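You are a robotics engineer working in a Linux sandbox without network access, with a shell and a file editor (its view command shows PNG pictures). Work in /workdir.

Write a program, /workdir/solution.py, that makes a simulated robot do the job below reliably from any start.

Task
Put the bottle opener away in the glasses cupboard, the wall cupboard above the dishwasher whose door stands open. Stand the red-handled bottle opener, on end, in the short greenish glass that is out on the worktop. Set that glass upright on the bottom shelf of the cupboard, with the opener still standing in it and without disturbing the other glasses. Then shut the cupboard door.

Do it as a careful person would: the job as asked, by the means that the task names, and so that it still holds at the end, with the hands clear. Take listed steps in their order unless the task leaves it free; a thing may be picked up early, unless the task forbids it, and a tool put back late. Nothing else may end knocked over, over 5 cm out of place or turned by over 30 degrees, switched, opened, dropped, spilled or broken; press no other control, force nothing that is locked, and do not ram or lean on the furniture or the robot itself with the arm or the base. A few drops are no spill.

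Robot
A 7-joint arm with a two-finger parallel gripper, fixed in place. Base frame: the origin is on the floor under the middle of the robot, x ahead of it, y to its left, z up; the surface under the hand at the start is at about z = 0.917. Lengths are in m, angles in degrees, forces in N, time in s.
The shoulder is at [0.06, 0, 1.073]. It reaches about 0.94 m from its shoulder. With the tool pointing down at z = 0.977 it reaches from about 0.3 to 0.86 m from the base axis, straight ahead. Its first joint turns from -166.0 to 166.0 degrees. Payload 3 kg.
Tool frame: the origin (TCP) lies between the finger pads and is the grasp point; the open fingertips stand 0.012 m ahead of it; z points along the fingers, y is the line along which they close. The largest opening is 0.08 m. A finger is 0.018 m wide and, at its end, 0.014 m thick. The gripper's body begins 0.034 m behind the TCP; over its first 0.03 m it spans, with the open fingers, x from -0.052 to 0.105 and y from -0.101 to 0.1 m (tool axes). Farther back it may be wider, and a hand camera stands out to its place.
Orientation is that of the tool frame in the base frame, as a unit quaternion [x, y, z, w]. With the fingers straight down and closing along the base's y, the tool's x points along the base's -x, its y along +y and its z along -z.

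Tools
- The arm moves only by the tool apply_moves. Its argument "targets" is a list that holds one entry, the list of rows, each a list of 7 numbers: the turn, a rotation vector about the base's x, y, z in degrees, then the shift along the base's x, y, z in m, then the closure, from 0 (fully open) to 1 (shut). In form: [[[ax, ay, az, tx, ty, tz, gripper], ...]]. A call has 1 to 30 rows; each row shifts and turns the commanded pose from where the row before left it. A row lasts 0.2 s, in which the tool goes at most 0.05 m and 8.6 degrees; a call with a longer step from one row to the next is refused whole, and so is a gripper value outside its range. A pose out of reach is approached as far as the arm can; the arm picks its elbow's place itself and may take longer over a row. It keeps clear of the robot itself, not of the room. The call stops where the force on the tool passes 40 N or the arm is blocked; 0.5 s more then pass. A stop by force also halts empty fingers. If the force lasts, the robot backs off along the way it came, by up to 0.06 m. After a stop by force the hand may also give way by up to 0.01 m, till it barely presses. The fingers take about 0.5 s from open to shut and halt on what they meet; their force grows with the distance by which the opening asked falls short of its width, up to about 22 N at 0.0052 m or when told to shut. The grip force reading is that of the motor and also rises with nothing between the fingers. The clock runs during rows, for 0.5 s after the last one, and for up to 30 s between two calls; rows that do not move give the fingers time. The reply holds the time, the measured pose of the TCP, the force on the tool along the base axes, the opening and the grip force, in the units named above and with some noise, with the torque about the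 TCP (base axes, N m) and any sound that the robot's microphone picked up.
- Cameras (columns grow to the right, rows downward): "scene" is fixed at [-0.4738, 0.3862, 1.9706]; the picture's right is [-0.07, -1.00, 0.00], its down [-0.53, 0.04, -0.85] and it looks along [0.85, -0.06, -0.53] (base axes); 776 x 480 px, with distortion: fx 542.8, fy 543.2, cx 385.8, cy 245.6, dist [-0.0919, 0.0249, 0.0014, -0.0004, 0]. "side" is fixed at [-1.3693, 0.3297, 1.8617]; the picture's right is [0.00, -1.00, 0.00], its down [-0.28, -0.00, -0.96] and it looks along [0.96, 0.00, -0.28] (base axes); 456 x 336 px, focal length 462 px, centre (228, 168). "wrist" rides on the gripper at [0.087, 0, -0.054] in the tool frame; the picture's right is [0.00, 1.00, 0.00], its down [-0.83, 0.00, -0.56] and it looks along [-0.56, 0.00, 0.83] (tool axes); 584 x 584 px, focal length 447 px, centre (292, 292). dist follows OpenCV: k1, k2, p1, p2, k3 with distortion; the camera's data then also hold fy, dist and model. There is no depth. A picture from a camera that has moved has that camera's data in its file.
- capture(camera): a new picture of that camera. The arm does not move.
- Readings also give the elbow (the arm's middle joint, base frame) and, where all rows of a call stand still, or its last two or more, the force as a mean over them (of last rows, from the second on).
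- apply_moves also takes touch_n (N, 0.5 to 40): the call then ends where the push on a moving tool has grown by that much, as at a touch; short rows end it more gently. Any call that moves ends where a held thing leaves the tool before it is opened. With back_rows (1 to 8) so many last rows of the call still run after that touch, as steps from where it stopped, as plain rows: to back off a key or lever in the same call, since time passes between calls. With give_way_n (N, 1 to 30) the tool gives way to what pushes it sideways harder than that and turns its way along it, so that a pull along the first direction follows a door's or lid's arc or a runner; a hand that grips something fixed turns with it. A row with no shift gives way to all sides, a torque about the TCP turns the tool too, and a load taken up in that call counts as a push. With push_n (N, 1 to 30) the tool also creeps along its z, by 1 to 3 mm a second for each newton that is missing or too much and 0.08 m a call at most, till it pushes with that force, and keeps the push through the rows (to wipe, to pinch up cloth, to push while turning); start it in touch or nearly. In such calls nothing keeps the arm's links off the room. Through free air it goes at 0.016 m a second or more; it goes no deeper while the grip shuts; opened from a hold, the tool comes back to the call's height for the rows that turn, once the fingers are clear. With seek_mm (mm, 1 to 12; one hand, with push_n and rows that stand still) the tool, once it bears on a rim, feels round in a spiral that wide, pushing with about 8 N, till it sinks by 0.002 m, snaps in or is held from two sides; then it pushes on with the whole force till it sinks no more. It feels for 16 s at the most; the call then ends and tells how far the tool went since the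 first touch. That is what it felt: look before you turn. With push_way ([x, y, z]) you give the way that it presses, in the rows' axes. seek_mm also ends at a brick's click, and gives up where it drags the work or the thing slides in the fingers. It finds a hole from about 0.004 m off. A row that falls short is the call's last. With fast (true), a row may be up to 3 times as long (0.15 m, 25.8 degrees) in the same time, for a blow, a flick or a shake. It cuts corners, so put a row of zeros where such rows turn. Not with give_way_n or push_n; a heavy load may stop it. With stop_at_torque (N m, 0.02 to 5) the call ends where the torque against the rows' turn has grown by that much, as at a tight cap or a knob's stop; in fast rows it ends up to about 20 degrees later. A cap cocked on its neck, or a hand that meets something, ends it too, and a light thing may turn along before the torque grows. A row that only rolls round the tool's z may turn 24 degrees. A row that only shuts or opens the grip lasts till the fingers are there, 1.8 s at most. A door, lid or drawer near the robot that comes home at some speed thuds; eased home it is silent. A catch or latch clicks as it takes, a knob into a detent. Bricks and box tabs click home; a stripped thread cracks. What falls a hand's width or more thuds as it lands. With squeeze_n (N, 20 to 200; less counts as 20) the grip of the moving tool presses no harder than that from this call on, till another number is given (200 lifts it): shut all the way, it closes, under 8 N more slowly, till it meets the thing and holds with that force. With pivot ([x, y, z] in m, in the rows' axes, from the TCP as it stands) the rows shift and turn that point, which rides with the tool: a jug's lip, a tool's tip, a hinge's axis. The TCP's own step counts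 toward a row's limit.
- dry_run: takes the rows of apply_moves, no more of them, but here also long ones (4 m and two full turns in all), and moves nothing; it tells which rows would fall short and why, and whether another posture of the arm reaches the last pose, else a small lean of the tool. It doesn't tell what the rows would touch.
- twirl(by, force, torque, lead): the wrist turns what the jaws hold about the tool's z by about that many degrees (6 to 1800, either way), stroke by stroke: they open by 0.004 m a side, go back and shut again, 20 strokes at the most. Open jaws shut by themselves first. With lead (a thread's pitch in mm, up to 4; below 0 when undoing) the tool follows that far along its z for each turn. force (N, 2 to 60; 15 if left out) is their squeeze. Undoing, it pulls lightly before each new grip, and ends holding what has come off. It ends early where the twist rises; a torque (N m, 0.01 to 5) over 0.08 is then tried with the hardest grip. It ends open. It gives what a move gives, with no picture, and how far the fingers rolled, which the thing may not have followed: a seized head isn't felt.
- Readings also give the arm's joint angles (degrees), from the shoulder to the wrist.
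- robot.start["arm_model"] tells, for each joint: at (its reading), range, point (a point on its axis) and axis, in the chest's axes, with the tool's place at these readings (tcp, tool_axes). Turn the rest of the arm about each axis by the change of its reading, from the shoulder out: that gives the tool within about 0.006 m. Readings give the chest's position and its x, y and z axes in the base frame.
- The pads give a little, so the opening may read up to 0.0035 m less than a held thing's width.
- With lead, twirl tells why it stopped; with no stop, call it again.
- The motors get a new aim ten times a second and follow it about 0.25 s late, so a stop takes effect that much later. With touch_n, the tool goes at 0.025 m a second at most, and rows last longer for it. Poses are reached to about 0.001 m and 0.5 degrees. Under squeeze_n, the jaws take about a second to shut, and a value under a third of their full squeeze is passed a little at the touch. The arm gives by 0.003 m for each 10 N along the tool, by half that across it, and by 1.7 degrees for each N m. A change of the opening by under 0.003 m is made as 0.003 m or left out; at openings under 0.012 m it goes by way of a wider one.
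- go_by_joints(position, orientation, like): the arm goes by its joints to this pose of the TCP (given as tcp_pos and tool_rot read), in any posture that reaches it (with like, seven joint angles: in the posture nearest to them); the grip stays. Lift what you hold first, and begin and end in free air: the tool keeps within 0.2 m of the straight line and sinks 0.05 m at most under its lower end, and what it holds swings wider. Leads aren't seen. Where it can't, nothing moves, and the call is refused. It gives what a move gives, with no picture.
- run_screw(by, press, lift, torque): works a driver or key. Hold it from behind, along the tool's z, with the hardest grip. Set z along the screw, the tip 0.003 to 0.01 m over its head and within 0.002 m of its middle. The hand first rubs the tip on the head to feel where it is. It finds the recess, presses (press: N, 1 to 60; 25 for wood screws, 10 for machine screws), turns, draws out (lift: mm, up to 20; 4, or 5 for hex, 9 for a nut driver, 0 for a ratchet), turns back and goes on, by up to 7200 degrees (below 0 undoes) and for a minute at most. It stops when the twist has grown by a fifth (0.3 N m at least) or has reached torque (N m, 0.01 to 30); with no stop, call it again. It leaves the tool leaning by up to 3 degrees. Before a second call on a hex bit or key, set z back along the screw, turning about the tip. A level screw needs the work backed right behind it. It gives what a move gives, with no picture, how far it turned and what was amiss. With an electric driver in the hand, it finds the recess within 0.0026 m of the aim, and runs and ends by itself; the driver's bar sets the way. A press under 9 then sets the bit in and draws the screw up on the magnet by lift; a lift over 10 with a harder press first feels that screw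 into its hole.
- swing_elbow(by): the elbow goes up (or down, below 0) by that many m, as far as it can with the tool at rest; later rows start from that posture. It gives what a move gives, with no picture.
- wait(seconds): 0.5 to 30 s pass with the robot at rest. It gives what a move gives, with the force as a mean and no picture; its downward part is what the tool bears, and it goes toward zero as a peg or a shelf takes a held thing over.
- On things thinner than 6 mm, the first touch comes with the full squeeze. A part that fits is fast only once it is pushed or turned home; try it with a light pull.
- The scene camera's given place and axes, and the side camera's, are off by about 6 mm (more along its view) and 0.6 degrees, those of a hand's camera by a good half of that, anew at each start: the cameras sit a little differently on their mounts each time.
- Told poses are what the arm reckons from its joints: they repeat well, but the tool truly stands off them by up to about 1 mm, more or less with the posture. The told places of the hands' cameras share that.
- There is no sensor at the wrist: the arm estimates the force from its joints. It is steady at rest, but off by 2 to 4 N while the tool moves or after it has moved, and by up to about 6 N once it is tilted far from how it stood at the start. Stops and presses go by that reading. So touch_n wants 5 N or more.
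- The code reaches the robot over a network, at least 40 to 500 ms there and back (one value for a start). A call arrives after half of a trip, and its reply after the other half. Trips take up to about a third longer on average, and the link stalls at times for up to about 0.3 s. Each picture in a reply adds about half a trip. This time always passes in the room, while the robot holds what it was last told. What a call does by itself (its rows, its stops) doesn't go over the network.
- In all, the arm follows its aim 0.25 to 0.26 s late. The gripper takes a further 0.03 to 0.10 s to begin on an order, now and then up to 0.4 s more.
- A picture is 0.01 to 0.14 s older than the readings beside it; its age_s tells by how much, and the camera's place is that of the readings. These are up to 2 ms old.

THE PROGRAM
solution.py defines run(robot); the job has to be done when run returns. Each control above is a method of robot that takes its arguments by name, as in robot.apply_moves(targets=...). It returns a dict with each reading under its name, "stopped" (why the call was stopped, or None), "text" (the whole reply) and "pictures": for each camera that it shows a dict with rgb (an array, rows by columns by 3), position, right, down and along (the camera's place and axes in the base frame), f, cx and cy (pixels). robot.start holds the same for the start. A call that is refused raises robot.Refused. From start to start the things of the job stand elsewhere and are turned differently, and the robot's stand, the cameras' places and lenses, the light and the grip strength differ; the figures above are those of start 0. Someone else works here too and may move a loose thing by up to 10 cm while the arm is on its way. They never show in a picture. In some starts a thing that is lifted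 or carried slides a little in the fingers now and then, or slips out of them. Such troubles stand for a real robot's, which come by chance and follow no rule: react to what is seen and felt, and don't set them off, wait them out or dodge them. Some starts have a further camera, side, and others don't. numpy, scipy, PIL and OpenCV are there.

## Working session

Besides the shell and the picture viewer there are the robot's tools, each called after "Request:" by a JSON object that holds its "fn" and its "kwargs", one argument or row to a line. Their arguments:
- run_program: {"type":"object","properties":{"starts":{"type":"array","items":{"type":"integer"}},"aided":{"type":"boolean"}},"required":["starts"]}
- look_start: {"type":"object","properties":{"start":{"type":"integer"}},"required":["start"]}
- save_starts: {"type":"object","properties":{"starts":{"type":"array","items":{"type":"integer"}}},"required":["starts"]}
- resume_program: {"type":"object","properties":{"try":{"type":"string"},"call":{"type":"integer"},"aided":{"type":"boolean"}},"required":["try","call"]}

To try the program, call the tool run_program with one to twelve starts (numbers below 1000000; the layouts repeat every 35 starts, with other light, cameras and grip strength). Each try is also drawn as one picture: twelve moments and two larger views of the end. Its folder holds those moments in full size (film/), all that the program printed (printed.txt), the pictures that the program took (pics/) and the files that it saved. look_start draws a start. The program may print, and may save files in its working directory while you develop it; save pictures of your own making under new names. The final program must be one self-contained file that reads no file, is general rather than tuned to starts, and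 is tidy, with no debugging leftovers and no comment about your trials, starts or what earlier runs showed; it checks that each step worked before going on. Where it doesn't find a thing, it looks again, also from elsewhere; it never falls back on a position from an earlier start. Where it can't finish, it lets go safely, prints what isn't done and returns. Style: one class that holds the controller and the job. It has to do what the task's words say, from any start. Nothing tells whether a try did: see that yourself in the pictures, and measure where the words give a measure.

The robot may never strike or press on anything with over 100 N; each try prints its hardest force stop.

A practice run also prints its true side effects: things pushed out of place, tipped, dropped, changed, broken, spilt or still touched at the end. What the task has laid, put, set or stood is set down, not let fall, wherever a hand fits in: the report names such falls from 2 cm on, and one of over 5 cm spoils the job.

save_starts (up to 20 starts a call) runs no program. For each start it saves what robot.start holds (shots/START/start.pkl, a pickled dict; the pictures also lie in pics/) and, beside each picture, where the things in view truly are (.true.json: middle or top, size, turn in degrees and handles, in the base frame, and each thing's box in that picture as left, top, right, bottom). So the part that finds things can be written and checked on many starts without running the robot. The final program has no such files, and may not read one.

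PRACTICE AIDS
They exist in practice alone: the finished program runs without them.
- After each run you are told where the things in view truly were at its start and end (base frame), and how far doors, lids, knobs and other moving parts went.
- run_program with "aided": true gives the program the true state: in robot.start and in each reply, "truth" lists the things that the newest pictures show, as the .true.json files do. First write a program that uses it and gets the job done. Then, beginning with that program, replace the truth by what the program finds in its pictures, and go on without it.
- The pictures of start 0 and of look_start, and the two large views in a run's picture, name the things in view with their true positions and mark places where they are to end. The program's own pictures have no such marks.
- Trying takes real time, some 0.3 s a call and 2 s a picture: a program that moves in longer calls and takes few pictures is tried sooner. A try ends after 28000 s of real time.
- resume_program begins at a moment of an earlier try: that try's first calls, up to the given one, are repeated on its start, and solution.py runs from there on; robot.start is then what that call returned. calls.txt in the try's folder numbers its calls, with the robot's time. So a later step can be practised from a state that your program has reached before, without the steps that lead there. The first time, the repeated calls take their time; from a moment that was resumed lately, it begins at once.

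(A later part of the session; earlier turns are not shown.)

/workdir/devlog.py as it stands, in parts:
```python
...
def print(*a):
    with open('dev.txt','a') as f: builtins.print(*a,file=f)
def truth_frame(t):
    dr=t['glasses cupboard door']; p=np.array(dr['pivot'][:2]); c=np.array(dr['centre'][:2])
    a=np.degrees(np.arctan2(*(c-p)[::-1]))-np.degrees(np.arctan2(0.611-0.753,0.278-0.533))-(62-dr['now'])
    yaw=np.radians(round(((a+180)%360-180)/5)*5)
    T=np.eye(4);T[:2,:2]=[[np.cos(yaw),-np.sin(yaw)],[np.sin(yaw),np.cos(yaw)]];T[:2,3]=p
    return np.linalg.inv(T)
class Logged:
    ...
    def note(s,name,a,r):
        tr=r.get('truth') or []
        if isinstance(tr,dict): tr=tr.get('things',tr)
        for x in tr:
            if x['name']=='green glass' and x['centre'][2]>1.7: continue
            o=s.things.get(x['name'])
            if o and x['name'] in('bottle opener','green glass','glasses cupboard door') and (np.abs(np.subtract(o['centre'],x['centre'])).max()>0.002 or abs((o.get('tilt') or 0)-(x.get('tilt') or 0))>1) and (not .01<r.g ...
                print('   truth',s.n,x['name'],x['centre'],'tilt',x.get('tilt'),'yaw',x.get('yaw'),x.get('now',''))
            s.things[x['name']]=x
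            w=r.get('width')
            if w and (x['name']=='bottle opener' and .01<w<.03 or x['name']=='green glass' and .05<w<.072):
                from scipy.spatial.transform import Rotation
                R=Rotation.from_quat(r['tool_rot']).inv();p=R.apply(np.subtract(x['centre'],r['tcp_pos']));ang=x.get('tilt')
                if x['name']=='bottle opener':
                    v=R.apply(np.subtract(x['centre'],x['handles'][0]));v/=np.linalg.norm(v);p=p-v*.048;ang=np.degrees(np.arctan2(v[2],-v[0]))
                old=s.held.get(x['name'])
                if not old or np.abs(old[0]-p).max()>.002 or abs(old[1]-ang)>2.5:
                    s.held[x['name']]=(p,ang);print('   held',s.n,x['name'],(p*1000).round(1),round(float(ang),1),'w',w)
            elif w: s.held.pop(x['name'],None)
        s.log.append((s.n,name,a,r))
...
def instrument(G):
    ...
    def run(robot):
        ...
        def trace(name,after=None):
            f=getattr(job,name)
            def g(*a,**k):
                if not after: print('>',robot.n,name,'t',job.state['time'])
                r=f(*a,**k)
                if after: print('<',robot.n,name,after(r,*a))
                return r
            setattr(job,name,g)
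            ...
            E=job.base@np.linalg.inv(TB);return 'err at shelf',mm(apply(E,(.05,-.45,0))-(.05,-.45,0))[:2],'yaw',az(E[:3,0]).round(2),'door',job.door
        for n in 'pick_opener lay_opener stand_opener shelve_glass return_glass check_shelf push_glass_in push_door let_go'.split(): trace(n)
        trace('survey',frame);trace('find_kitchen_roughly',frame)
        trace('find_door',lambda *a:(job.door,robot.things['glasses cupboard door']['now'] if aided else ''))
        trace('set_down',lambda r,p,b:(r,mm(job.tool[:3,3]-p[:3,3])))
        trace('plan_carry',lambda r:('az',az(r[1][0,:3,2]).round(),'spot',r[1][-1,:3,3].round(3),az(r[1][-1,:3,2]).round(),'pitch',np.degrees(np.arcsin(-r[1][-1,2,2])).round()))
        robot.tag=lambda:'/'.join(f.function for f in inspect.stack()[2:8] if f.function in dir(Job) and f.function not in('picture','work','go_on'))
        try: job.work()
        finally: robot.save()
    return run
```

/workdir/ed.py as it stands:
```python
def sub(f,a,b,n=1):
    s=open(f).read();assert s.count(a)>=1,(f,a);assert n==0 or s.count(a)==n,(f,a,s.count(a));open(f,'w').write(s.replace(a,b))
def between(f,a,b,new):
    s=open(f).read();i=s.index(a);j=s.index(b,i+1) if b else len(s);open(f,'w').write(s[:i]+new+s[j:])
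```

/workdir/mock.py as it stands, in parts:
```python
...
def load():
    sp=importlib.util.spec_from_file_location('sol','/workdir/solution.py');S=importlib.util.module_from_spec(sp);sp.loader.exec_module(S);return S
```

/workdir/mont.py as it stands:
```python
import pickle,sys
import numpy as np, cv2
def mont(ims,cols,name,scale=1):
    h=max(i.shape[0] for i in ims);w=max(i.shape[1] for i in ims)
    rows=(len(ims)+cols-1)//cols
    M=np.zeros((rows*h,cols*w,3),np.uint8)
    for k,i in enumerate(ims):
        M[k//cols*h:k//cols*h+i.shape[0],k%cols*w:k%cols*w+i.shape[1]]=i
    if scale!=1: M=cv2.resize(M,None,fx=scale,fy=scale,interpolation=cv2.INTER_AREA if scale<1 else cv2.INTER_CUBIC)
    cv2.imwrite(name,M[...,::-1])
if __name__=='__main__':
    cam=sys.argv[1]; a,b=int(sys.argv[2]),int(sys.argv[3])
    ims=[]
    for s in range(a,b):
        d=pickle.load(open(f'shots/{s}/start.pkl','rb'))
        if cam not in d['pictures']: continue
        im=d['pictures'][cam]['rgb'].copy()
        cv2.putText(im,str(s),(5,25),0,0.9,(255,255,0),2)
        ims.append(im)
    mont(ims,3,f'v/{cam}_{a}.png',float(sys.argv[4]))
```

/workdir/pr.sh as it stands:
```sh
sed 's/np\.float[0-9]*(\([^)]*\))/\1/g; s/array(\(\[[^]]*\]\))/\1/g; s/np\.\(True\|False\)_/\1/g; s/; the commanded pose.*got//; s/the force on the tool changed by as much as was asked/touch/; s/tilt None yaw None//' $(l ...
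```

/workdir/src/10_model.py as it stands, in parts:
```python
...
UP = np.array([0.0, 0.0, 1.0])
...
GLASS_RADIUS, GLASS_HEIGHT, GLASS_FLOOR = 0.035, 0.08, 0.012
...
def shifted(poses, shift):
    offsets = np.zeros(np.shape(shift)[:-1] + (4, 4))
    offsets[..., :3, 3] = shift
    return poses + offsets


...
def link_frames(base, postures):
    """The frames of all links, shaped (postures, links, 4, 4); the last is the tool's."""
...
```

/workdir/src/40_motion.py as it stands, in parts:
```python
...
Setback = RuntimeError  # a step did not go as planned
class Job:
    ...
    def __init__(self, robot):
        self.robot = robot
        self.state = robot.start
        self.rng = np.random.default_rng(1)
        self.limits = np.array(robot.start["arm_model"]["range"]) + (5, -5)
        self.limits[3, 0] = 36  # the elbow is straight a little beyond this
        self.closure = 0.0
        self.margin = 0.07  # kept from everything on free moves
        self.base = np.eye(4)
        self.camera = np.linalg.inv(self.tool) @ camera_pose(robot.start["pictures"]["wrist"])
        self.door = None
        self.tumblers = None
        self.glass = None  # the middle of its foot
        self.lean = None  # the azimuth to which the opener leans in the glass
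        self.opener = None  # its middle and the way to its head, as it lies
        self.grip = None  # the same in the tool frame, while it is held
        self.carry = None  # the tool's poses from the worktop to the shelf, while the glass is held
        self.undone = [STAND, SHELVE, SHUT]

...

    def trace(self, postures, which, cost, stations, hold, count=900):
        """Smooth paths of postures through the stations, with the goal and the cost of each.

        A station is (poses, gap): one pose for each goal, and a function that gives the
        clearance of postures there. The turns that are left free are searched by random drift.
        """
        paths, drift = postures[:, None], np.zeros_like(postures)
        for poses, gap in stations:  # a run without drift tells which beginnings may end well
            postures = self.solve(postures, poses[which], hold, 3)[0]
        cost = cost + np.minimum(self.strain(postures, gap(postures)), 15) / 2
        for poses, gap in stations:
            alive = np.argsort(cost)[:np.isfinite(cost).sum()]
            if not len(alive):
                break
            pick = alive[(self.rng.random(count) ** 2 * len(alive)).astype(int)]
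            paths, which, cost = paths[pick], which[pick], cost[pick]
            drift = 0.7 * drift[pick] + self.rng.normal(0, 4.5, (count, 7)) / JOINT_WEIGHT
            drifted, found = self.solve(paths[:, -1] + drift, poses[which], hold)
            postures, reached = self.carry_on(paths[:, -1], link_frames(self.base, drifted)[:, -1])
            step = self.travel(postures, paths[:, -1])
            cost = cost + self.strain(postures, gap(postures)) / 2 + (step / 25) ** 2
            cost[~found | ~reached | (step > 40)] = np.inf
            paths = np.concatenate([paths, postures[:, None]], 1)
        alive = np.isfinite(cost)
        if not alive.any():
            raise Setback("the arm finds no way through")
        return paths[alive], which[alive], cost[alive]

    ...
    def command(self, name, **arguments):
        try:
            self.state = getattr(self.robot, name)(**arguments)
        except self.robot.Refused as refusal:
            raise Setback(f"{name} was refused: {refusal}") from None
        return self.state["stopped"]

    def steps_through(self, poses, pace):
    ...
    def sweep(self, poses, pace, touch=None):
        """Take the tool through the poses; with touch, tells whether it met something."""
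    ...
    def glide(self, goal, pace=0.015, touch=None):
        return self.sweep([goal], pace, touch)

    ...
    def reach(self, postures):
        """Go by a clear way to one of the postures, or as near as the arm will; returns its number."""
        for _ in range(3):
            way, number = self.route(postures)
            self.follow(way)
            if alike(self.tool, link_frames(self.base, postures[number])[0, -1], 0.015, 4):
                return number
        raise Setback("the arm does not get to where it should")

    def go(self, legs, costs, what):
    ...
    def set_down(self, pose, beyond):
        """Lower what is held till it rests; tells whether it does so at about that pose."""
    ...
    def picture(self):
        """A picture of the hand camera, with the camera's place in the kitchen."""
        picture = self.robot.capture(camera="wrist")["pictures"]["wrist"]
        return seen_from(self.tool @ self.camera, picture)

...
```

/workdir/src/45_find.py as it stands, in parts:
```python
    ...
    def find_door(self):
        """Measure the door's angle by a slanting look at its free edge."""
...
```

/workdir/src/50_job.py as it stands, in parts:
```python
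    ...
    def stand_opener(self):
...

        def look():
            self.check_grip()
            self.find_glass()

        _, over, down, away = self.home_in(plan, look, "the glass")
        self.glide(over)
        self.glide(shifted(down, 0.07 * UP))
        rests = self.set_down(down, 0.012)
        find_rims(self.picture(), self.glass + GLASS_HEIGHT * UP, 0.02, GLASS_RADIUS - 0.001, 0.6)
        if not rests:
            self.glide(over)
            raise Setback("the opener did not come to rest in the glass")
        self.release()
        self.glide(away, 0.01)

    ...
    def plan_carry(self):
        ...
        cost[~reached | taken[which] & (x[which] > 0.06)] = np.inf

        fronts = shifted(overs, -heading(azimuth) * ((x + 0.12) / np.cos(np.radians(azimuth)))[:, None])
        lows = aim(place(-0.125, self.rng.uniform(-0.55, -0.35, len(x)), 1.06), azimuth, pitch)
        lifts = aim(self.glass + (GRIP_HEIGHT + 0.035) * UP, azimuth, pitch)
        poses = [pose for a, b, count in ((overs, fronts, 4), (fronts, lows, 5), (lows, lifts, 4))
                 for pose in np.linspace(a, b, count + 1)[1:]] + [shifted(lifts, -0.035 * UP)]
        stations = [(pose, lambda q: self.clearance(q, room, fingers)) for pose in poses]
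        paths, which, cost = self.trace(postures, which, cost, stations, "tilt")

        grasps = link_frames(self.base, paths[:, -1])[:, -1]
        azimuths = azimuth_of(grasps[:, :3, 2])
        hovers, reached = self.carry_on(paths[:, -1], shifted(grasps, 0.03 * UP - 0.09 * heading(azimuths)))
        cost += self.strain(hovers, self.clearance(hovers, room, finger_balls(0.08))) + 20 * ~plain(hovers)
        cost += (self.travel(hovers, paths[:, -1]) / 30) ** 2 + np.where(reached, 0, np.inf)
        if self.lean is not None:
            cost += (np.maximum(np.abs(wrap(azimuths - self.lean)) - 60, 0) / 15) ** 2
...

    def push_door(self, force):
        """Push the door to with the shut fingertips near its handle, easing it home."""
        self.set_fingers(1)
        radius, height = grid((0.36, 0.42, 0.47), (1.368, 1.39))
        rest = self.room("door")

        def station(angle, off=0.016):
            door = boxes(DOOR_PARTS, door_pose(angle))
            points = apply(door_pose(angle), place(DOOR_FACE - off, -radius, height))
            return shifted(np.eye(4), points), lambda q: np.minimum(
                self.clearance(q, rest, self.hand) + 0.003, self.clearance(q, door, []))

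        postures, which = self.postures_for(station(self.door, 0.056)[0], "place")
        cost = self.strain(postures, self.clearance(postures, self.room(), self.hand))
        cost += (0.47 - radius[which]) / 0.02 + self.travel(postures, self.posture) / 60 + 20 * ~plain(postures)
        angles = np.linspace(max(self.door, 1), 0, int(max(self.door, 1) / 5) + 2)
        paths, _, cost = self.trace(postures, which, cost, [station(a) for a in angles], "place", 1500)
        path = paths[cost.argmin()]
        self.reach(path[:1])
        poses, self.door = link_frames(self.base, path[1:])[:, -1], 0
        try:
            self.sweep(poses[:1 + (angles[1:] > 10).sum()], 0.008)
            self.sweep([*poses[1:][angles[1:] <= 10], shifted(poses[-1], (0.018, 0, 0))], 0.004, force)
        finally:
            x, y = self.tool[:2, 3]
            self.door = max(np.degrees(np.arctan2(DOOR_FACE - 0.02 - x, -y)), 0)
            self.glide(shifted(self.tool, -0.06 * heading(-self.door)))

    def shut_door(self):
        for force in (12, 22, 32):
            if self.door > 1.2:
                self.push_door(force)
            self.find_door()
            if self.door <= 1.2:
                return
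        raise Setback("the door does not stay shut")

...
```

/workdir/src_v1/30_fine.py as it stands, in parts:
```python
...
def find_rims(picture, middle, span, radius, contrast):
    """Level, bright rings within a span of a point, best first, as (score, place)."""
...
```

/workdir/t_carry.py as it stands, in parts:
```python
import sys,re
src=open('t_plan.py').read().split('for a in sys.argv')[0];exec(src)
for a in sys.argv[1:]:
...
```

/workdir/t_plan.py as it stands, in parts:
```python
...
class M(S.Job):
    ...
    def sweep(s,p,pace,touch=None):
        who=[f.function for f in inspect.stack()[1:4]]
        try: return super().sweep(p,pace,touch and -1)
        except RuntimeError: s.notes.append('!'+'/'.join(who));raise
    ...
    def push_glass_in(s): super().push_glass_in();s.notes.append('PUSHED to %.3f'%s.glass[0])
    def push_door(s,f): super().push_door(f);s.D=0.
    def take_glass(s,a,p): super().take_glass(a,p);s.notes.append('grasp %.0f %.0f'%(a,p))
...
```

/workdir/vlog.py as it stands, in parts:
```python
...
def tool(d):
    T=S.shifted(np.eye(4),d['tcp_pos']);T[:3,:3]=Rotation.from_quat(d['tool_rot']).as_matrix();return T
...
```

```bash
cd /workdir && export OMP_NUM_THREADS=1 OPENBLAS_NUM_THREADS=1 && python3 - <<'E'
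from ed import *
f='src/40_motion.py'
sub(f,'def trace(self, postures, which, cost, stations, hold, count=900):','def trace(self, postures, which, cost, stations, hold, stride):')
sub(f,'''        clearance of postures there. The turns that are left free are searched by random drift.
        """
''','''        clearance of postures there. The turns that are left free are searched by random drift,
        with about a stride of joint travel at most from one station to the next.
        """
        count = 1200
''')
sub(f,'self.rng.normal(0, 4.5, (count, 7))','self.rng.normal(0, stride / 9, (count, 7))')
sub(f,'(step / 25) ** 2\n            cost[~found | ~reached | (step > 40)]','(1.6 * step / stride) ** 2\n            cost[~found | ~reached | (step > stride)]')
sub(f,'''        return self.state["stopped"]
''','''        self.clicked |= "click" in str(self.state.get("heard"))
        return self.state["stopped"]
''')
sub(f,'''        self.door = None
''','''        self.door = None
        self.clicked = False  # whether the door's catch has been heard
''')
f='src/50_job.py'
sub(f,'stations, "tilt")','stations, "tilt", 40)')
sub(f,'"place", 1500)','"place", 22)')
sub(f,'''        rests = self.set_down(down, 0.012)
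        find_rims(self.picture(), self.glass + GLASS_HEIGHT * UP, 0.02, GLASS_RADIUS - 0.001, 0.6)
        if not rests:
''','''        if not self.set_down(down, 0.012):
''')
sub(f,'def push_door(self, force):','def push_door(self):')
between(f,'        poses, self.door = link_frames(','        finally:','''        poses, self.door, self.clicked = link_frames(self.base, path[1:])[:, -1], 0, False
        wide = max((angles > 10).sum(), 1)
        try:
            self.sweep(poses[:wide], 0.008)
            self.sweep(poses[wide:], 0.004, touch=12)
            for force in (12, 22, 30):
                if not self.clicked:
                    self.glide(shifted(poses[-1], (0.026, 0, 0)), 0.003, touch=force)
''')
between(f,'        for force in (12, 22, 32):','        raise Setback("the door does not stay','''        for _ in range(3):
            if self.door > 2:
                self.push_door()
            self.find_door()
            if self.door <= 2:
                return
''')
sub('t_plan.py','def push_door(s,f): super().push_door(f)','def push_door(s): super().push_door()')
sub('t_plan.py',"        try: return super().sweep(p,pace,touch and -1)","        if touch==12 and 'push_door' in who[0]: s.clicked=True\n        try: return super().sweep(p,pace,touch and -1)")
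sub('devlog.py',"if w and (x['name']","if w and r['finger_force']>5 and (x['name']")
E
./build.sh dev; (timeout 560 python3 t_plan.py $(seq 0 2 34) > v/p0.txt 2>&1 & timeout 560 python3 t_plan.py $(seq 1 2 34) > v/p1.txt 2>&1; wait; cat v/p0.txt v/p1.txt | cut -c1-300 | grep -e Setb -e off -e odd -e Error -e MOCK; cat v/p[01].txt | grep -c 'ok$')
```

```text
2 calls 72 jumps 25 path 1370 t 28 Setback: the arm cannot reach the glass. | LAID | lean -10 pitch 25 | grasp -18 20 | at [ 0.092 -0.45 ] | ok
12 calls 75 jumps 39 path 1681 t 61 lean -40 pitch 17 | grasp -29 20 | at [ 0.092 -0.46 ] | Setback: the arm finds no clear way. | ok
26 calls 80 jumps 28 path 1572 t 38 Setback: the arm cannot reach the glass. | LAID | lean -30 pitch 33 | grasp -23 20 | at [ 0.092 -0.45 ] | ok
34 calls 56 jumps 16 path 1189 t 22 lean -60 pitch 17 | grasp -56 14 | at [ 0.068 -0.45 ] | odd in go/push_glass_in/push_glass_in | PUSHED to 0.092 | at [ 0.092 -0.45 ] | ok
7 calls 64 jumps 17 path 1446 t 21 lean 80 pitch 33 | grasp 6 14 | at [ 0.037 -0.45 ] | off 9 in go/push_glass_in/push_glass_in | odd in go/push_glass_in/push_glass_in | PUSHED to 0.084 | at [ 0.084 -0.45 ] | ok
35
```

Request:
{"fn": "run_program", "kwargs": {
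  "starts": [12,2,34,3,4,5,8,10,11,13,14,15],
  "aided": true
}}

```text
start 12: the program ran to its end; ended at 169 s after 71 calls; force stops 0; side effects: none; picture: runs/013_start12/film.png
truly, at the start (base frame, m): bottle opener middle [0.505, -0.098, 0.922], turned 125.0 degrees; green glass middle [0.566, 0.078, 0.95], turned -60.0 degrees; glasses cupboard bottom shelf top [0.796, 0.162, 1.364], turned -90.0 degrees; glasses cupboard door middle [0.378, 0.311, 1.705], turned to 62.0 degrees (shut 0.0, open 105.0); water glass middle [0.725, 0.171, 1.412], turned -75.0 degrees; water glass middle [0.72, 0.268, 1.412], turned -82.0 degrees; water glass middle [0.85, 0.059, 1.412], turned -90.0 degrees; water glass middle [0.85, 0.159, 1.412], turned -90.0 degrees; water glass middle [0.85, 0.259, 1.412], turned -90.0 degrees; tall glass middle [0.72, 0.027, 1.67], turned -88.0 degrees; tall glass middle [0.721, 0.12, 1.67], turned -81.0 degrees; tall glass middle [0.722, -0.058, 1.67], turned -99.0 degrees; tall glass middle [0.722, 0.215, 1.67], turned -89.0 degrees; tall glass middle [0.81, 0.14, 1.67], turned -99.0 degrees
truly, at the end (base frame, m): bottle opener middle [0.74, 0.0, 1.435], turned 166.0 degrees; green glass middle [0.728, 0.003, 1.404], turned -46.0 degrees; glasses cupboard bottom shelf top [0.796, 0.162, 1.364], turned -90.0 degrees; glasses cupboard door middle [0.639, 0.162, 1.705], turned to -0.0 degrees (shut 0.0, open 105.0); tall glass middle [0.721, 0.12, 1.67], turned -81.0 degrees; tall glass middle [0.72, 0.027, 1.67], turned -88.0 degrees; tall glass middle [0.722, 0.215, 1.67], turned -89.0 degrees; water glass middle [0.85, 0.159, 1.412], turned -90.0 degrees; tall glass middle [0.722, -0.058,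 1.67], turned -99.0 degrees; water glass middle [0.85, 0.259, 1.412], turned -90.0 degrees
truly, parts that move: glasses cupboard door turns from 0 (shut) to 105 (open) degrees: 62 at the start, -0 to 62 on the way, -0 at the end; oven function knob turns from 0 (shut) to 180 (open) degrees: 0 at the start, 0 to 0 on the way, 0 at the end; gas hob front left knob turns from 0 (shut) to 160 (open) degrees: 0 at the start, 0 to 0 on the way, 0 at the end; oven temperature knob turns from 0 (shut) to 260 (open) degrees: 0 at the start, 0 to 0 on the way, 0 at the end; gas hob back left knob turns from 0 (shut) to 160 (open) degrees: 0 at the start, 0 to 0 on the way, 0 at the end
Done: the glass stands in the shut cupboard with the opener in it.

start 2: the program ran to its end; ended at 239 s after 103 calls; force stops 0; side effects: none; picture: runs/013_start2/film.png
truly, at the start (base frame, m): bottle opener middle [0.309, 0.117, 0.922], turned -32.0 degrees; green glass middle [0.556, 0.469, 0.95], turned 64.0 degrees; glasses cupboard door middle [0.278, 0.511, 1.705], turned to 62.0 degrees (shut 0.0, open 105.0); front left burner cap middle [0.415, -0.12, 0.94], turned -90.0 degrees; front left pan support middle [0.415, -0.12, 0.938], turned -90.0 degrees; back left burner cap middle [0.655, -0.095, 0.94], turned -90.0 degrees
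truly, at the end (base frame, m): bottle opener middle [0.644, 0.201, 1.435], turned 180.0 degrees; green glass middle [0.631, 0.201, 1.404], turned 77.0 degrees; glasses cupboard door middle [0.539, 0.362, 1.705], turned to -0.0 degrees (shut 0.0, open 105.0)
truly, parts that move: glasses cupboard door turns from 0 (shut) to 105 (open) degrees: 62 at the start, -0 to 62.4 on the way, -0 at the end; dishwasher programme button slides from 0 (shut) to 3 (open) mm: -0 at the start, -0 to -0 on the way, -0 at the end; dishwasher power button slides from 0 (shut) to 3 (open) mm: -0 at the start, -0 to -0 on the way, -0 at the end; oven function knob turns from 0 (shut) to 180 (open) degrees: 0 at the start, 0 to 0 on the way, 0 at the end
Done: the glass stands in the shut cupboard with the opener in it.

start 34: the program ran to its end; ended at 164 s after 70 calls; force stops 0; side effects: none; picture: runs/013_start34/film.png
truly, at the start (base frame, m): bottle opener middle [0.704, 0.287, 0.922], turned 175.0 degrees; green glass middle [0.732, 0.049, 0.95], turned 113.0 degrees; glasses cupboard bottom shelf top [0.996, 0.262, 1.364], turned -90.0 degrees; glasses cupboard door middle [0.578, 0.411, 1.705], turned to 62.0 degrees (shut 0.0, open 105.0); front left burner cap middle [0.715, -0.22, 0.94], turned -90.0 degrees; front left pan support middle [0.715, -0.22, 0.938], turned -90.0 degrees
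truly, at the end (base frame, m): bottle opener middle [0.942, 0.099, 1.435], turned 165.0 degrees; green glass middle [0.93, 0.102, 1.404], turned 142.0 degrees; glasses cupboard bottom shelf top [0.996, 0.262, 1.364], turned -90.0 degrees; glasses cupboard door middle [0.839, 0.262, 1.705], turned to -0.0 degrees (shut 0.0, open 105.0); tall glass middle [0.92, 0.127, 1.67], turned -88.0 degrees; tall glass middle [0.921, 0.22, 1.67], turned -81.0 degrees; water glass middle [0.968, 0.402, 1.412], turned -75.0 degrees; tall glass middle [0.922, 0.315, 1.67], turned -89.0 degrees
truly, parts that move: glasses cupboard door turns from 0 (shut) to 105 (open) degrees: 62 at the start, -0 to 62 on the way, -0 at the end; oven function knob turns from 0 (shut) to 180 (open) degrees: 0 at the start, 0 to 0 on the way, 0 at the end
Done: the glass stands in the shut cupboard with the opener in it.

start 3: the program ran to its end; ended at 267 s after 99 calls; force stops 12, the hardest at 57 N; side effects: none; picture: runs/013_start3/film.png
truly, at the start (base frame, m): bottle opener middle [0.734, 0.015, 0.922], turned 42.0 degrees; green glass middle [0.754, 0.367, 0.95], turned -67.0 degrees; glasses cupboard bottom shelf top [0.946, 0.212, 1.364], turned -90.0 degrees; glasses cupboard door middle [0.528, 0.361, 1.705], turned to 62.0 degrees (shut 0.0, open 105.0); water glass middle [0.875, 0.319, 1.412], turned -75.0 degrees; water glass middle [0.87, 0.415, 1.412], turned -82.0 degrees
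truly, at the end (base frame, m): bottle opener middle [0.889, 0.056, 1.435], turned -171.0 degrees; green glass middle [0.877, 0.054, 1.404], turned -69.0 degrees; glasses cupboard bottom shelf top [0.946, 0.212, 1.364], turned -90.0 degrees; glasses cupboard door middle [0.51, 0.402, 1.705], turned to 70.9 degrees (shut 0.0, open 105.0)
truly, parts that move: glasses cupboard door turns from 0 (shut) to 105 (open) degrees: 62 at the start, 62 to 71.8 on the way, 70.9 at the end
Setback: the move was stopped: stopped in row 4: the arm was blocked; the commanded pose is now the measured one.
Setback: the move was stopped: the force on the tool passed its limit at 40 N (the readings are from after the stop); the commanded pose is now the measured one.
Setback: the move was stopped: the force on the tool passed its limit at 57 N (the readings are from after the stop); the commanded pose is now the measured one.
Setback: the move was stopped: the force on the tool passed its limit at 50 N (the readings are from after the stop); the commanded pose is now the measured one.
Setback: the fingers do not open.
Setback: the move was stopped: the force on the tool passed its limit at 57 N (the readings are from after the stop); the commanded pose is now the measured one.
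Setback: the fingers do not open.
Setback: the move was stopped: the force on the tool passed its limit at 51 N (the readings are from after the stop); the commanded pose is now the measured one.
Setback: the fingers do not open.
Setback: the move was stopped: the force on the tool passed its limit at 53 N (the readings are from after the stop); the commanded pose is now the measured one.
Setback: the fingers do not open.
Setback: the move was stopped: the force on the tool passed its limit at 54 N (the readings are from after the stop); the commanded pose is now the measured one.
Setback: the fingers do not open.
Not done: shut the cupboard door.

start 4: the program ran to its end; ended at 393 s after 198 calls; force stops 0; side effects: none; picture: runs/013_start4/film.png
truly, at the start (base frame, m): bottle opener middle [0.817, 0.093, 0.922], turned 149.0 degrees; green glass middle [0.732, -0.063, 0.95], turned -151.0 degrees; glasses cupboard bottom shelf top [0.96, -0.094, 1.364], turned -135.0 degrees; glasses cupboard door middle [0.77, 0.306, 1.705], turned to 62.0 degrees (shut 0.0, open 105.0); water glass middle [0.869, -0.086, 1.412], turned -120.0 degrees; water glass middle [0.878, -0.253, 1.412], turned -135.0 degrees; water glass middle [0.949, -0.182, 1.412], turned -135.0 degrees
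truly, at the end (base frame, m): bottle opener middle [0.803, -0.172, 1.435], turned 95.0 degrees; green glass middle [0.801, -0.159, 1.404], turned -134.0 degrees; glasses cupboard door middle [0.849, 0.016, 1.705], turned to -0.0 degrees (shut 0.0, open 105.0); water glass middle [0.869, -0.086, 1.412], turned -120.0 degrees; tall glass middle [0.811, -0.136, 1.67], turned -133.0 degrees; tall glass middle [0.877, -0.071, 1.67], turned -126.0 degrees; tall glass middle [0.752, -0.197, 1.67], turned -144.0 degrees; water glass middle [0.949, -0.182, 1.412], turned -135.0 degrees; water glass middle [0.878, -0.253, 1.412], turned -135.0 degrees
truly, parts that move: glasses cupboard door turns from 0 (shut) to 105 (open) degrees: 62 at the start, -0 to 62 on the way, -0 at the end; left grease filter turns from 0 (shut) to 70 (open) degrees: 0.2 at the start, 0.2 to 0.2 on the way, 0.2 at the end; dishwasher start button slides from 0 (shut) to 3 (open) mm: -0 at the start, -0 to -0 on the way, -0 at the end; oven function knob turns from 0 (shut) to 180 (open) degrees: 0 at the start, 0 to 0 on the way, 0 at the end
Setback: the move was stopped: the held thing left the tool; the commanded pose is now the measured one.
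Setback: the arm cannot reach the glass.
Setback: the glass does not stay in its place.
Setback: the move was stopped: stopped in row 5: the held thing left the tool; the commanded pose is now the measured one.
Setback: the move was stopped: stopped in row 8: the held thing left the tool; the commanded pose is now the measured one.
Done: the glass stands in the shut cupboard with the opener in it.

start 5: the program ran to its end; ended at 181 s after 87 calls; force stops 0; side effects: none; picture: runs/013_start5/film.png
truly, at the start (base frame, m): bottle opener middle [0.33, -0.093, 0.922], turned -70.0 degrees; green glass middle [0.474, 0.047, 0.95], turned 66.0 degrees; glasses cupboard door middle [0.558, 0.164, 1.705], turned to 62.0 degrees (shut 0.0, open 105.0); water glass middle [0.759, -0.125, 1.412], turned -120.0 degrees; water glass middle [0.824, -0.053, 1.412], turned -127.0 degrees; tall glass middle [0.733, -0.146, 1.67], turned -134.0 degrees; tall glass middle [0.801, -0.078, 1.67], turned -135.0 degrees; kitchen roll middle [0.916, -0.017, 1.043], turned -135.0 degrees
truly, at the end (base frame, m): bottle opener middle [0.593, -0.313, 1.435], turned 123.0 degrees; green glass middle [0.585, -0.302, 1.404], turned 72.0 degrees; glasses cupboard door middle [0.637, -0.125, 1.705], turned to -0.0 degrees (shut 0.0, open 105.0); water glass middle [0.759, -0.125, 1.412], turned -120.0 degrees; water glass middle [0.824, -0.053, 1.412], turned -127.0 degrees; tall glass middle [0.733, -0.146, 1.67], turned -134.0 degrees
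truly, parts that move: glasses cupboard door turns from 0 (shut) to 105 (open) degrees: 62 at the start, -0 to 62 on the way, -0 at the end; dishwasher start button slides from 0 (shut) to 3 (open) mm: -0 at the start, -0 to -0 on the way, -0 at the end; dishwasher programme button slides from 0 (shut) to 3 (open) mm: -0 at the start, -0 to -0 on the way, -0 at the end; dishwasher power button slides from 0 (shut) to 3 (open) mm: -0 at the start, -0 to -0 on the way, -0 at the end; gas hob front left knob turns from 0 (shut) to 160 (open) degrees: 0 at the start, 0 to 0 on the way, 0 at the end; gas hob back left knob turns from 0 (shut) to 160 (open) degrees: 0 at the start, 0 to 0 on the way, 0 at the end; oven function knob turns from 0 (shut) to 180 (open) degrees: 0 at the start, 0 to 0 on the way, 0 at the end
Done: the glass stands in the shut cupboard with the opener in it.

start 8: the program ran to its end; ended at 170 s after 66 calls; force stops 0; side effects: none; picture: runs/013_start8/film.png
truly, at the start (base frame, m): bottle opener middle [0.639, -0.327, 0.922], turned 88.0 degrees; green glass middle [0.703, -0.195, 0.95], turned -14.0 degrees; glasses cupboard door middle [0.629, 0.164, 1.705], turned to 62.0 degrees (shut 0.0, open 105.0); water glass middle [0.798, -0.157, 1.412], turned -120.0 degrees; water glass middle [0.863, -0.085, 1.412], turned -127.0 degrees; tall glass middle [0.804, -0.146, 1.67], turned -134.0 degrees
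truly, at the end (base frame, m): bottle opener middle [0.665, -0.312, 1.435], turned 127.0 degrees; green glass middle [0.656, -0.302, 1.404], turned -1.0 degrees; glasses cupboard door middle [0.707, -0.125, 1.705], turned to -0.0 degrees (shut 0.0, open 105.0); water glass middle [0.798, -0.157, 1.412], turned -120.0 degrees; water glass middle [0.863, -0.085, 1.412], turned -127.0 degrees; tall glass middle [0.804, -0.146, 1.67], turned -134.0 degrees
truly, parts that move: glasses cupboard door turns from 0 (shut) to 105 (open) degrees: 62 at the start, -0 to 62 on the way, -0 at the end
Done: the glass stands in the shut cupboard with the opener in it.

start 10: the program ran to its end; ended at 173 s after 71 calls; force stops 0; side effects: none; picture: runs/013_start10/film.png
truly, at the start (base frame, m): bottle opener middle [0.643, -0.48, 0.922], turned 20.0 degrees; green glass middle [0.692, -0.296, 0.95], turned -22.0 degrees; glasses cupboard bottom shelf top [0.818, -0.377, 1.364], turned -135.0 degrees; glasses cupboard door middle [0.629, 0.023, 1.705], turned to 62.0 degrees (shut 0.0, open 105.0); water glass middle [0.805, -0.291, 1.412], turned -120.0 degrees; water glass middle [0.869, -0.22, 1.412], turned -127.0 degrees; water glass middle [0.884, -0.389, 1.412], turned -135.0 degrees; tall glass middle [0.67, -0.419, 1.67], turned -133.0 degrees; tall glass middle [0.736, -0.354, 1.67], turned -126.0 degrees
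truly, at the end (base frame, m): bottle opener middle [0.666, -0.451, 1.435], turned 130.0 degrees; green glass middle [0.657, -0.442, 1.404], turned -15.0 degrees; glasses cupboard bottom shelf top [0.818, -0.377, 1.364], turned -135.0 degrees; glasses cupboard door middle [0.707, -0.267, 1.705], turned to -0.0 degrees (shut 0.0, open 105.0); water glass middle [0.805, -0.291, 1.412], turned -120.0 degrees; water glass middle [0.869, -0.22, 1.412], turned -127.0 degrees; tall glass middle [0.736, -0.354, 1.67], turned -126.0 degrees; tall glass middle [0.67, -0.419, 1.67], turned -133.0 degrees; tall glass middle [0.804, -0.288, 1.67], turned -134.0 degrees; water glass middle [0.884, -0.389, 1.412], turned -135.0 degrees
truly, parts that move: glasses cupboard door turns from 0 (shut) to 105 (open) degrees: 62 at the start, -0 to 62 on the way, -0 at the end; oven function knob turns from 0 (shut) to 180 (open) degrees: 0 at the start, 0 to 0 on the way, 0 at the end
Done: the glass stands in the shut cupboard with the opener in it.

start 11: the program ran to its end; ended at 191 s after 87 calls; force stops 1, the hardest at 45 N; side effects: none; picture: runs/013_start11/film.png
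truly, at the start (base frame, m): bottle opener middle [0.603, -0.408, 0.922], turned 158.0 degrees; green glass middle [0.516, -0.223, 0.95], turned 8.0 degrees; glasses cupboard bottom shelf top [0.818, -0.377, 1.364], turned -135.0 degrees; glasses cupboard door middle [0.629, 0.023, 1.705], turned to 62.0 degrees (shut 0.0, open 105.0); water glass middle [0.74, -0.356, 1.412], turned -120.0 degrees; water glass middle [0.804, -0.285, 1.412], turned -127.0 degrees; water glass middle [0.819, -0.454, 1.412], turned -135.0 degrees; water glass middle [0.89, -0.383, 1.412], turned -135.0 degrees; tall glass middle [0.67, -0.419, 1.67], turned -133.0 degrees; tall glass middle [0.736, -0.354, 1.67], turned -126.0 degrees
truly, at the end (base frame, m): bottle opener middle [0.665, -0.443, 1.435], turned 147.0 degrees; green glass middle [0.654, -0.437, 1.404], turned 69.0 degrees; glasses cupboard door middle [0.707, -0.267, 1.705], turned to -0.0 degrees (shut 0.0, open 105.0); water glass middle [0.74, -0.356, 1.412], turned -120.0 degrees; water glass middle [0.804, -0.285, 1.412], turned -127.0 degrees; tall glass middle [0.67, -0.419, 1.67], turned -133.0 degrees; tall glass middle [0.736, -0.354, 1.67], turned -126.0 degrees; tall glass middle [0.804, -0.288, 1.67], turned -134.0 degrees
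truly, parts that move: glasses cupboard door turns from 0 (shut) to 105 (open) degrees: 62 at the start, -0 to 91.8 on the way, -0 at the end; tap spout turns from 0 (shut) to 100 (open) degrees: 0 at the start, 0 to 0 on the way, 0 at the end
Done: the glass stands in the shut cupboard with the opener in it.

start 13: the program ran to its end; ended at 240 s after 124 calls; force stops 0; side effects: none; picture: runs/013_start13/film.png
truly, at the start (base frame, m): bottle opener middle [0.551, 0.186, 0.922], turned -11.0 degrees; green glass middle [0.624, 0.443, 0.95], turned 154.0 degrees; glasses cupboard door middle [0.378, 0.611, 1.705], turned to 62.0 degrees (shut 0.0, open 105.0); front left burner cap middle [0.515, -0.02, 0.94], turned -90.0 degrees; front left pan support middle [0.515, -0.02, 0.938], turned -90.0 degrees; back left burner cap middle [0.755, 0.005, 0.94], turned -90.0 degrees; back left pan support middle [0.755, 0.005, 0.938], turned -90.0 degrees; tall glass middle [0.722, 0.242, 1.67], turned -99.0 degrees
truly, at the end (base frame, m): bottle opener middle [0.634, 0.489, 0.922], turned 152.0 degrees; green glass middle [0.623, 0.443, 0.95], turned 154.0 degrees; glasses cupboard door middle [0.378, 0.611, 1.705], turned to 62.0 degrees (shut 0.0, open 105.0); kitchen roll middle [0.76, 0.736, 1.043], turned -90.0 degrees; kitchen roll holder middle [0.775, 0.725, 1.084], turned -90.0 degrees
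truly, parts that move: glasses cupboard door turns from 0 (shut) to 105 (open) degrees: 62 at the start, 62 to 62 on the way, 62 at the end; left grease filter turns from 0 (shut) to 70 (open) degrees: 0.2 at the start, 0.2 to 0.2 on the way, 0.2 at the end; oven function knob turns from 0 (shut) to 180 (open) degrees: 0 at the start, 0 to 0 on the way, 0 at the end; gas hob front left knob turns from 0 (shut) to 160 (open) degrees: 0 at the start, 0 to 0 on the way, 0 at the end
Setback: the move was stopped: stopped in row 12: the held thing left the tool; the commanded pose is now the measured one.
Setback: the opener did not come to rest in the glass.
Setback: the move was stopped: stopped in row 8: the held thing left the tool; the commanded pose is now the measured one.
Setback: the move was stopped: stopped in row 5: the held thing left the tool; the commanded pose is now the measured one.
Setback: the arm cannot reach the opener.
Setback: the arm cannot reach the opener.
Setback: the arm cannot reach the opener.
Setback: the arm cannot reach the opener.
Not done: stand the bottle opener in the green glass; set that glass on the bottom shelf; shut the cupboard door.

start 14: the program ran to its end; ended at 172 s after 74 calls; force stops 0; side effects: none; picture: runs/013_start14/film.png
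truly, at the start (base frame, m): bottle opener middle [0.66, -0.324, 0.922], turned 147.0 degrees; green glass middle [0.783, -0.124, 0.95], turned -97.0 degrees; glasses cupboard door middle [0.629, 0.164, 1.705], turned to 62.0 degrees (shut 0.0, open 105.0); water glass middle [0.835, -0.12, 1.412], turned -120.0 degrees; water glass middle [0.9, -0.047, 1.412], turned -127.0 degrees; tall glass middle [0.736, -0.212, 1.67], turned -126.0 degrees; tall glass middle [0.67, -0.277, 1.67], turned -133.0 degrees; tall glass middle [0.804, -0.146, 1.67], turned -134.0 degrees; water glass middle [0.986, -0.146, 1.412], turned -135.0 degrees
truly, at the end (base frame, m): bottle opener middle [0.66, -0.313, 1.435], turned 110.0 degrees; green glass middle [0.655, -0.301, 1.404], turned -96.0 degrees; glasses cupboard door middle [0.707, -0.125, 1.705], turned to -0.0 degrees (shut 0.0, open 105.0); water glass middle [0.835, -0.12, 1.412], turned -120.0 degrees; water glass middle [0.9, -0.047, 1.412], turned -127.0 degrees; tall glass middle [0.736, -0.212, 1.67], turned -126.0 degrees; tall glass middle [0.804, -0.146, 1.67], turned -134.0 degrees
truly, parts that move: glasses cupboard door turns from 0 (shut) to 105 (open) degrees: 62 at the start, -0 to 62 on the way, -0 at the end; left grease filter turns from 0 (shut) to 70 (open) degrees: 0.2 at the start, 0.2 to 0.2 on the way, 0.2 at the end
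Done: the glass stands in the shut cupboard with the opener in it.

start 15: the program ran to its end; ended at 189 s after 86 calls; force stops 1, the hardest at 103 N; side effects: none; picture: runs/013_start15/film.png
truly, at the start (base frame, m): bottle opener middle [0.502, -0.205, 0.922], turned 84.0 degrees; green glass middle [0.653, 0.001, 0.95], turned 32.0 degrees; glasses cupboard door middle [0.629, 0.164, 1.705], turned to 62.0 degrees (shut 0.0, open 105.0); water glass middle [0.848, -0.067, 1.412], turned -120.0 degrees; water glass middle [0.913, 0.005, 1.412], turned -127.0 degrees; water glass middle [0.928, -0.164, 1.412], turned -135.0 degrees; tall glass middle [0.736, -0.212, 1.67], turned -126.0 degrees; tall glass middle [0.67, -0.277, 1.67], turned -133.0 degrees; tall glass middle [0.804, -0.146, 1.67], turned -134.0 degrees; water glass middle [0.998, -0.093, 1.412], turned -135.0 degrees
truly, at the end (base frame, m): bottle opener middle [0.663, -0.308, 1.435], turned 126.0 degrees; green glass middle [0.655, -0.299, 1.404], turned 35.0 degrees; glasses cupboard door middle [0.707, -0.125, 1.705], turned to -0.0 degrees (shut 0.0, open 105.0); tall glass middle [0.67, -0.277, 1.67], turned -133.0 degrees; tall glass middle [0.611, -0.339, 1.67], turned -144.0 degrees
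truly, parts that move: glasses cupboard door turns from 0 (shut) to 105 (open) degrees: 62 at the start, -0 to 62 on the way, -0 at the end; left grease filter turns from 0 (shut) to 70 (open) degrees: 0.2 at the start, 0.2 to 0.2 on the way, 0.2 at the end
Setback: the move was stopped: stopped in row 6: the held thing left the tool; the commanded pose is now the measured one.
Done: the glass stands in the shut cupboard with the opener in it.
```

```bash
cd /workdir
cat > calls.py <<'E'
"""calls.py run from to : motion calls with postures and K-frame tool places"""
from vlog import *
np.set_printoptions(precision=3,suppress=True,linewidth=250)
L=pickle.load(open(sys.argv[1]+'/log.pkl','rb'));a0,a1=int(sys.argv[2]),int(sys.argv[3]);th={x['name']:x for x in L[0][3]['truth']};B=devlog.truth_frame(th)
for n,name,a,r in L:
    for x in r.get('truth') or []: th[x['name']]=x
    if not a0<=n<=a1: continue
    if 'tcp_pos' not in r: print(n,name,r.get('refused',r.get('tag')),np.round(a.get('like',0)));continue
    T=B@tool(r);q=np.array(r['joint angles'])
    print(n,name[:5],len(a['targets'][0]) if 'targets' in a else 'dev %.0f'%np.abs(q-a.get('like',q)).max(),'t',r['time'],'q',q.round().astype(int),'tcp',T[:3,3],'z',T[:3,2].round(2),'F',r['force'],'w',r['width'],'door',th['glasses cupboard door']['now'],(r['stopped'] or '')[:60],r.get('heard',''))
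E
bash pr.sh runs/013_start15 | sed -n '8,60p'; python3 calls.py runs/013_start15 20 50
```

```text
    15 find_rims ([0.78, 0.18, 0.18], [-0.122, -0.243,  0.99 ], [ 0.7, -3.4,  0. ])
    15 find_standing_opener (0.0, None, -50)
> 15 pick_opener t 31.4
    16 find_lying_opener (0.89, [ 0.4, -2.2,  1. ], 1.0)
    20 find_lying_opener (0.93, [-0.5, -0.1,  1. ], -0.7)
   held 25 bottle opener [ 1.9 -0.2  5.4] 17.9 w 0.022
  call 26 apply_moves t 51.1 stopped stopped in row 6: the held thing left the tool; the commanded pose is now the measured one dev 0.0 F [1.0, 0.8, -1.3] w 0.0 []
   truth 26 bottle opener [0.507, -0.204, 0.921] tilt 18 yaw 88.0 
Setback: the move was stopped: stopped in row 6: the held thing left the tool; the commanded pose is now the measured one.
> 26 let_go t 51.1
    28 find_rims ([0.0, 0.0, 0.0], [-0.022, -0.453,  0.99 ], [ 100.7, -213.4,    0. ])
  call 30 go_by_joints t 57.8 stopped the force on the tool passed its limit at 103 N (the readings are from after the stop); the commanded pose is now the measured one dev 26.7 F [0.6, 2.1,
  call 31 apply_moves t 59.5 stopped stopped in row 2: the arm was blocked; the commanded pose is now the measured one dev 0.0 F [0.0, 1.0, -0.5] w 0.08 []
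  call 32 go_by_joints t 61.1 stopped the arm was blocked (hand on something outside); the commanded pose is now the measured one dev 30.8 F [-0.2, 1.9, -1.0] w 0.08 []
  call 33 go_by_joints t 63.0 stopped the arm was blocked; the commanded pose is now the measured one dev 21.4 F [0.0, 1.2, -1.3] w 0.08 []
  call 34 go_by_joints t 64.5 stopped the arm was blocked; the commanded pose is now the measured one dev 25.8 F [0.2, 1.6, 0.4] w 0.08 []
    36 find_rims ([0.79, 0.18, 0.17], [-0.122, -0.242,  0.99 ], [ 0.7, -2.4,  0. ])
    36 find_standing_opener (0.0, None, -49)
> 36 pick_opener t 66.9
    37 find_lying_opener (0.93, [ 1.8, -0.5,  0.5], 0.2)
    41 find_lying_opener (0.92, [0.2, 0.7, 0.5], 2.9)
   held 46 bottle opener [1.1 1.5 4.8] 12.1 w 0.022
> 47 stand_opener t 88.0
< 47 plan_carry ('az', -11.0, 'spot', [ 0.081, -0.448,  1.42 ], -10.0, 'pitch', 20.0)
   held 50 bottle opener [-0.6  0.3  5.5] 16.5 w 0.022
    51 find_held_opener [0.9, 'was', [ 0.8, -0. ,  4.3], 12.1, 'now', [-2.2,  0. ,  8.8], 30.1, 'true', [-0.6,  0.3,  5.5], 16.5]
    52 find_rims ([0.82, 0.19, 0.19], [-0.123, -0.24 ,  0.99 ], [-0.3, -0.4,  0. ])
  call 55 apply_moves t 109.6 stopped stopped in row 26: touch dev 0.0 F [-0.8, 1.1, -1.5] w 0.022 []
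< 55 set_down (True, [-0.4,  0.3,  1.5])
   truth 56 bottle opener [0.662, -0.008, 0.982] tilt 57 yaw 124.0 
    58 find_rims ([0.69, 0.19, 0.19], [-0.122, -0.239,  0.99 ], [0.7, 0.6, 0. ])
    58 find_standing_opener (0.9, 353.0, -13)
> 58 shelve_glass t 114.4
< 58 plan_carry ('az', -14.0, 'spot', [ 0.081, -0.448,  1.42 ], -10.0, 'pitch', 20.0)
    60 find_rims ([0.69, 0.2, 0.17], [-0.123, -0.24 ,  0.99 ], [-0.3, -0.4,  0. ])
    60 find_standing_opener (0.92, 353.0, -13)
    63 find_rims ([0.51, -1.0, -1.0], [-0.122, -0.24 ,  0.99 ], [ 0.7, -0.4,  0. ])
    63 find_standing_opener (0.9, -8.0, -13)
   held 64 green glass [-11.5   0.1  14.8] 0.0 w 0.068
    67 find_standing_opener (0.91, 349.0, -16)
  call 69 apply_moves t 143.2 stopped stopped in row 10: touch dev 0.0 F [0.8, -0.5, -2.9] w 0.068 []
< 69 set_down (True, [-0.3,  0.1, -0. ])
> 72 check_shelf t 149.9
    73 find_rims ([0.57, 0.13, 0.08], [ 0.091, -0.449,  1.444], [-0.4,  0.9,  0. ])
    73 find_standing_opener (0.93, 349.0, -11)
> 73 push_door t 149.9
  call 78 go_by_joints REFUSED [  97.   17.  -38.  129. -114.  134.   -8.]
   truth 81 glasses cupboard door [0.62, 0.045, 1.705]  38.4
   truth 82 glasses cupboard door [0.664, -0.073, 1.705]  13.5
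  call 83 apply_moves t 184.7 stopped None dev 0.0 F [0.4, -1.5, -5.4] w 0.0 ['heard: click']
   truth 83 glasses cupboard door [0.707, -0.125, 1.705]  -0.0
< 86 find_door (0.25, -0.0)
Done: the glass stands in the shut cupboard with the opener in it.
20 capture look_round/find_opener/home_in/pick_opener 0
21 apply 1 t 41.7 q [  -5    4  -31  125   22   64 -134] tcp [-0.052 -0.532  0.992] z [-0.22  0.26 -0.94] F [-0.7, 3.2, 0.0] w 0.0512 door 62.0  
22 apply 2 t 42.7 q [  -5    6  -31  126   23   62 -133] tcp [-0.053 -0.53   0.976] z [-0.22  0.27 -0.94] F [-0.1, 0.7, 0.4] w 0.0512 door 62.0  
23 apply 11 t 45.6 q [ -10   10  -26  128   26   57 -136] tcp [-0.053 -0.53   0.934] z [-0.22  0.27 -0.94] F [0.3, 2.0, 1.4] w 0.0512 door 62.0  
24 apply 4 t 47.0 q [ -10   11  -25  128   27   56 -137] tcp [-0.052 -0.53   0.926] z [-0.22  0.27 -0.94] F [-0.2, 1.1, -1.0] w 0.0512 door 62.0  
25 apply 7 t 49.5 q [ -10   11  -25  128   26   56 -136] tcp [-0.052 -0.53   0.926] z [-0.21  0.26 -0.94] F [0.7, 1.8, -1.0] w 0.022 door 62.0  
26 apply 11 t 51.1 q [ -10    6  -26  126   23   60 -133] tcp [-0.053 -0.53   0.97 ] z [-0.21  0.26 -0.94] F [1.0, 0.8, -1.3] w 0.0 door 62.0 stopped in row 6: the held thing left the tool; the commande 
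27 apply 7 t 53.8 q [ -10    6  -26  126   23   60 -133] tcp [-0.053 -0.531  0.97 ] z [-0.21  0.26 -0.94] F [1.1, 0.7, -1.3] w 0.08 door 62.0  
28 capture look_round/find_glass 0
29 apply 5 t 55.8 q [ -10    2  -26  124   20   66 -130] tcp [-0.05  -0.535  1.016] z [-0.21  0.26 -0.94] F [2.2, 1.1, -1.3] w 0.08 door 62.0  
30 go_by dev 27 t 57.8 q [  -5    0  -21  123    8   63 -123] tcp [-0.06  -0.471  1.035] z [-0.13  0.08 -0.99] F [0.6, 2.1, -0.7] w 0.08 door 62.0 the force on the tool passed its limit at 103 N (the reading 
31 apply 12 t 59.5 q [  -4    0  -21  123    7   63 -123] tcp [-0.06  -0.471  1.035] z [-0.13  0.08 -0.99] F [0.0, 1.0, -0.5] w 0.08 door 62.0 stopped in row 2: the arm was blocked; the commanded pose is 
32 go_by dev 31 t 61.1 q [  -4    0  -21  123    7   62 -123] tcp [-0.058 -0.47   1.035] z [-0.12  0.07 -0.99] F [-0.2, 1.9, -1.0] w 0.08 door 62.0 the arm was blocked (hand on something outside); the command 
33 go_by dev 21 t 63.0 q [  -3   -2  -20  124    0   64 -116] tcp [-0.072 -0.471  1.039] z [-0.11 -0.04 -0.99] F [0.0, 1.2, -1.3] w 0.08 door 62.0 the arm was blocked; the commanded pose is now the measured  
34 go_by dev 26 t 64.5 q [  -3   -2  -20  124   -1   64 -115] tcp [-0.071 -0.472  1.039] z [-0.11 -0.05 -0.99] F [0.2, 1.6, 0.4] w 0.08 door 62.0 the arm was blocked; the commanded pose is now the measured  
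35 go_by dev 1 t 66.9 q [  -7  -19    5  127  -17   62 -116] tcp [-0.156 -0.357  1.174] z [ 0.32 -0.09 -0.94] F [0.4, 0.2, -0.3] w 0.08 door 62.0  
36 capture look_at/look_round/find_glass 0
37 capture look_round/find_opener/pick_opener 0
38 apply 12 t 72.2 q [ -13   -4  -10  133    9   57 -124] tcp [-0.105 -0.467  0.997] z [-0.15  0.09 -0.98] F [1.5, 0.7, 0.1] w 0.08 door 62.0  
39 apply 6 t 74.1 q [ -17    2  -15  127   13   57 -127] tcp [-0.051 -0.519  0.991] z [-0.14  0.16 -0.98] F [1.5, 2.7, -1.1] w 0.08 door 62.0  
40 apply 6 t 75.9 q [ -18    2  -15  127   13   57 -127] tcp [-0.047 -0.525  0.992] z [-0.14  0.15 -0.98] F [0.1, 2.2, 0.0] w 0.08 door 62.0  
41 capture look_round/find_opener/home_in/pick_opener 0
42 apply 1 t 77.3 q [ -18    2  -15  127   13   57 -127] tcp [-0.047 -0.525  0.992] z [-0.14  0.15 -0.98] F [0.2, 2.2, 0.0] w 0.0512 door 62.0  
43 apply 2 t 78.3 q [ -18    4  -15  127   14   56 -130] tcp [-0.047 -0.525  0.977] z [-0.15  0.15 -0.98] F [0.3, 0.9, 0.2] w 0.0512 door 62.0  
44 apply 11 t 81.2 q [ -18    8  -14  129   16   50 -132] tcp [-0.048 -0.524  0.934] z [-0.14  0.15 -0.98] F [0.6, 2.0, 0.8] w 0.0512 door 62.0  
45 apply 5 t 82.8 q [ -18    9  -14  129   16   49 -133] tcp [-0.048 -0.525  0.926] z [-0.15  0.15 -0.98] F [0.2, 1.4, 1.4] w 0.0512 door 62.0  
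46 apply 7 t 85.1 q [ -18    9  -14  129   16   49 -133] tcp [-0.048 -0.525  0.926] z [-0.15  0.15 -0.98] F [0.1, 1.5, 1.7] w 0.022 door 62.0  
47 apply 11 t 88.0 q [ -18    1  -15  125   12   61 -128] tcp [-0.048 -0.524  1.013] z [-0.14  0.15 -0.98] F [-0.1, 1.4, -1.3] w 0.022 door 62.0  
48 apply 6 t 95.9 q [ -14    0  -12  126    4   60 -122] tcp [-0.067 -0.485  1.011] z [-0.13  0.01 -0.99] F [0.7, 1.4, -1.4] w 0.022 door 62.0  
49 go_by dev 3 t 97.6 q [ -3  -3   2 128 -34  64 -92] tcp [-0.127 -0.371  1.046] z [ 0.31 -0.41 -0.86] F [-0.2, 1.2, -1.6] w 0.022 door 62.0  
50 go_by dev 0 t 99.5 q [ 15  -7  10 130 -72  68 -63] tcp [-0.219 -0.225  1.133] z [ 0.89 -0.15 -0.42] F [-0.4, 1.1, -3.5] w 0.022 door 62.0  
```

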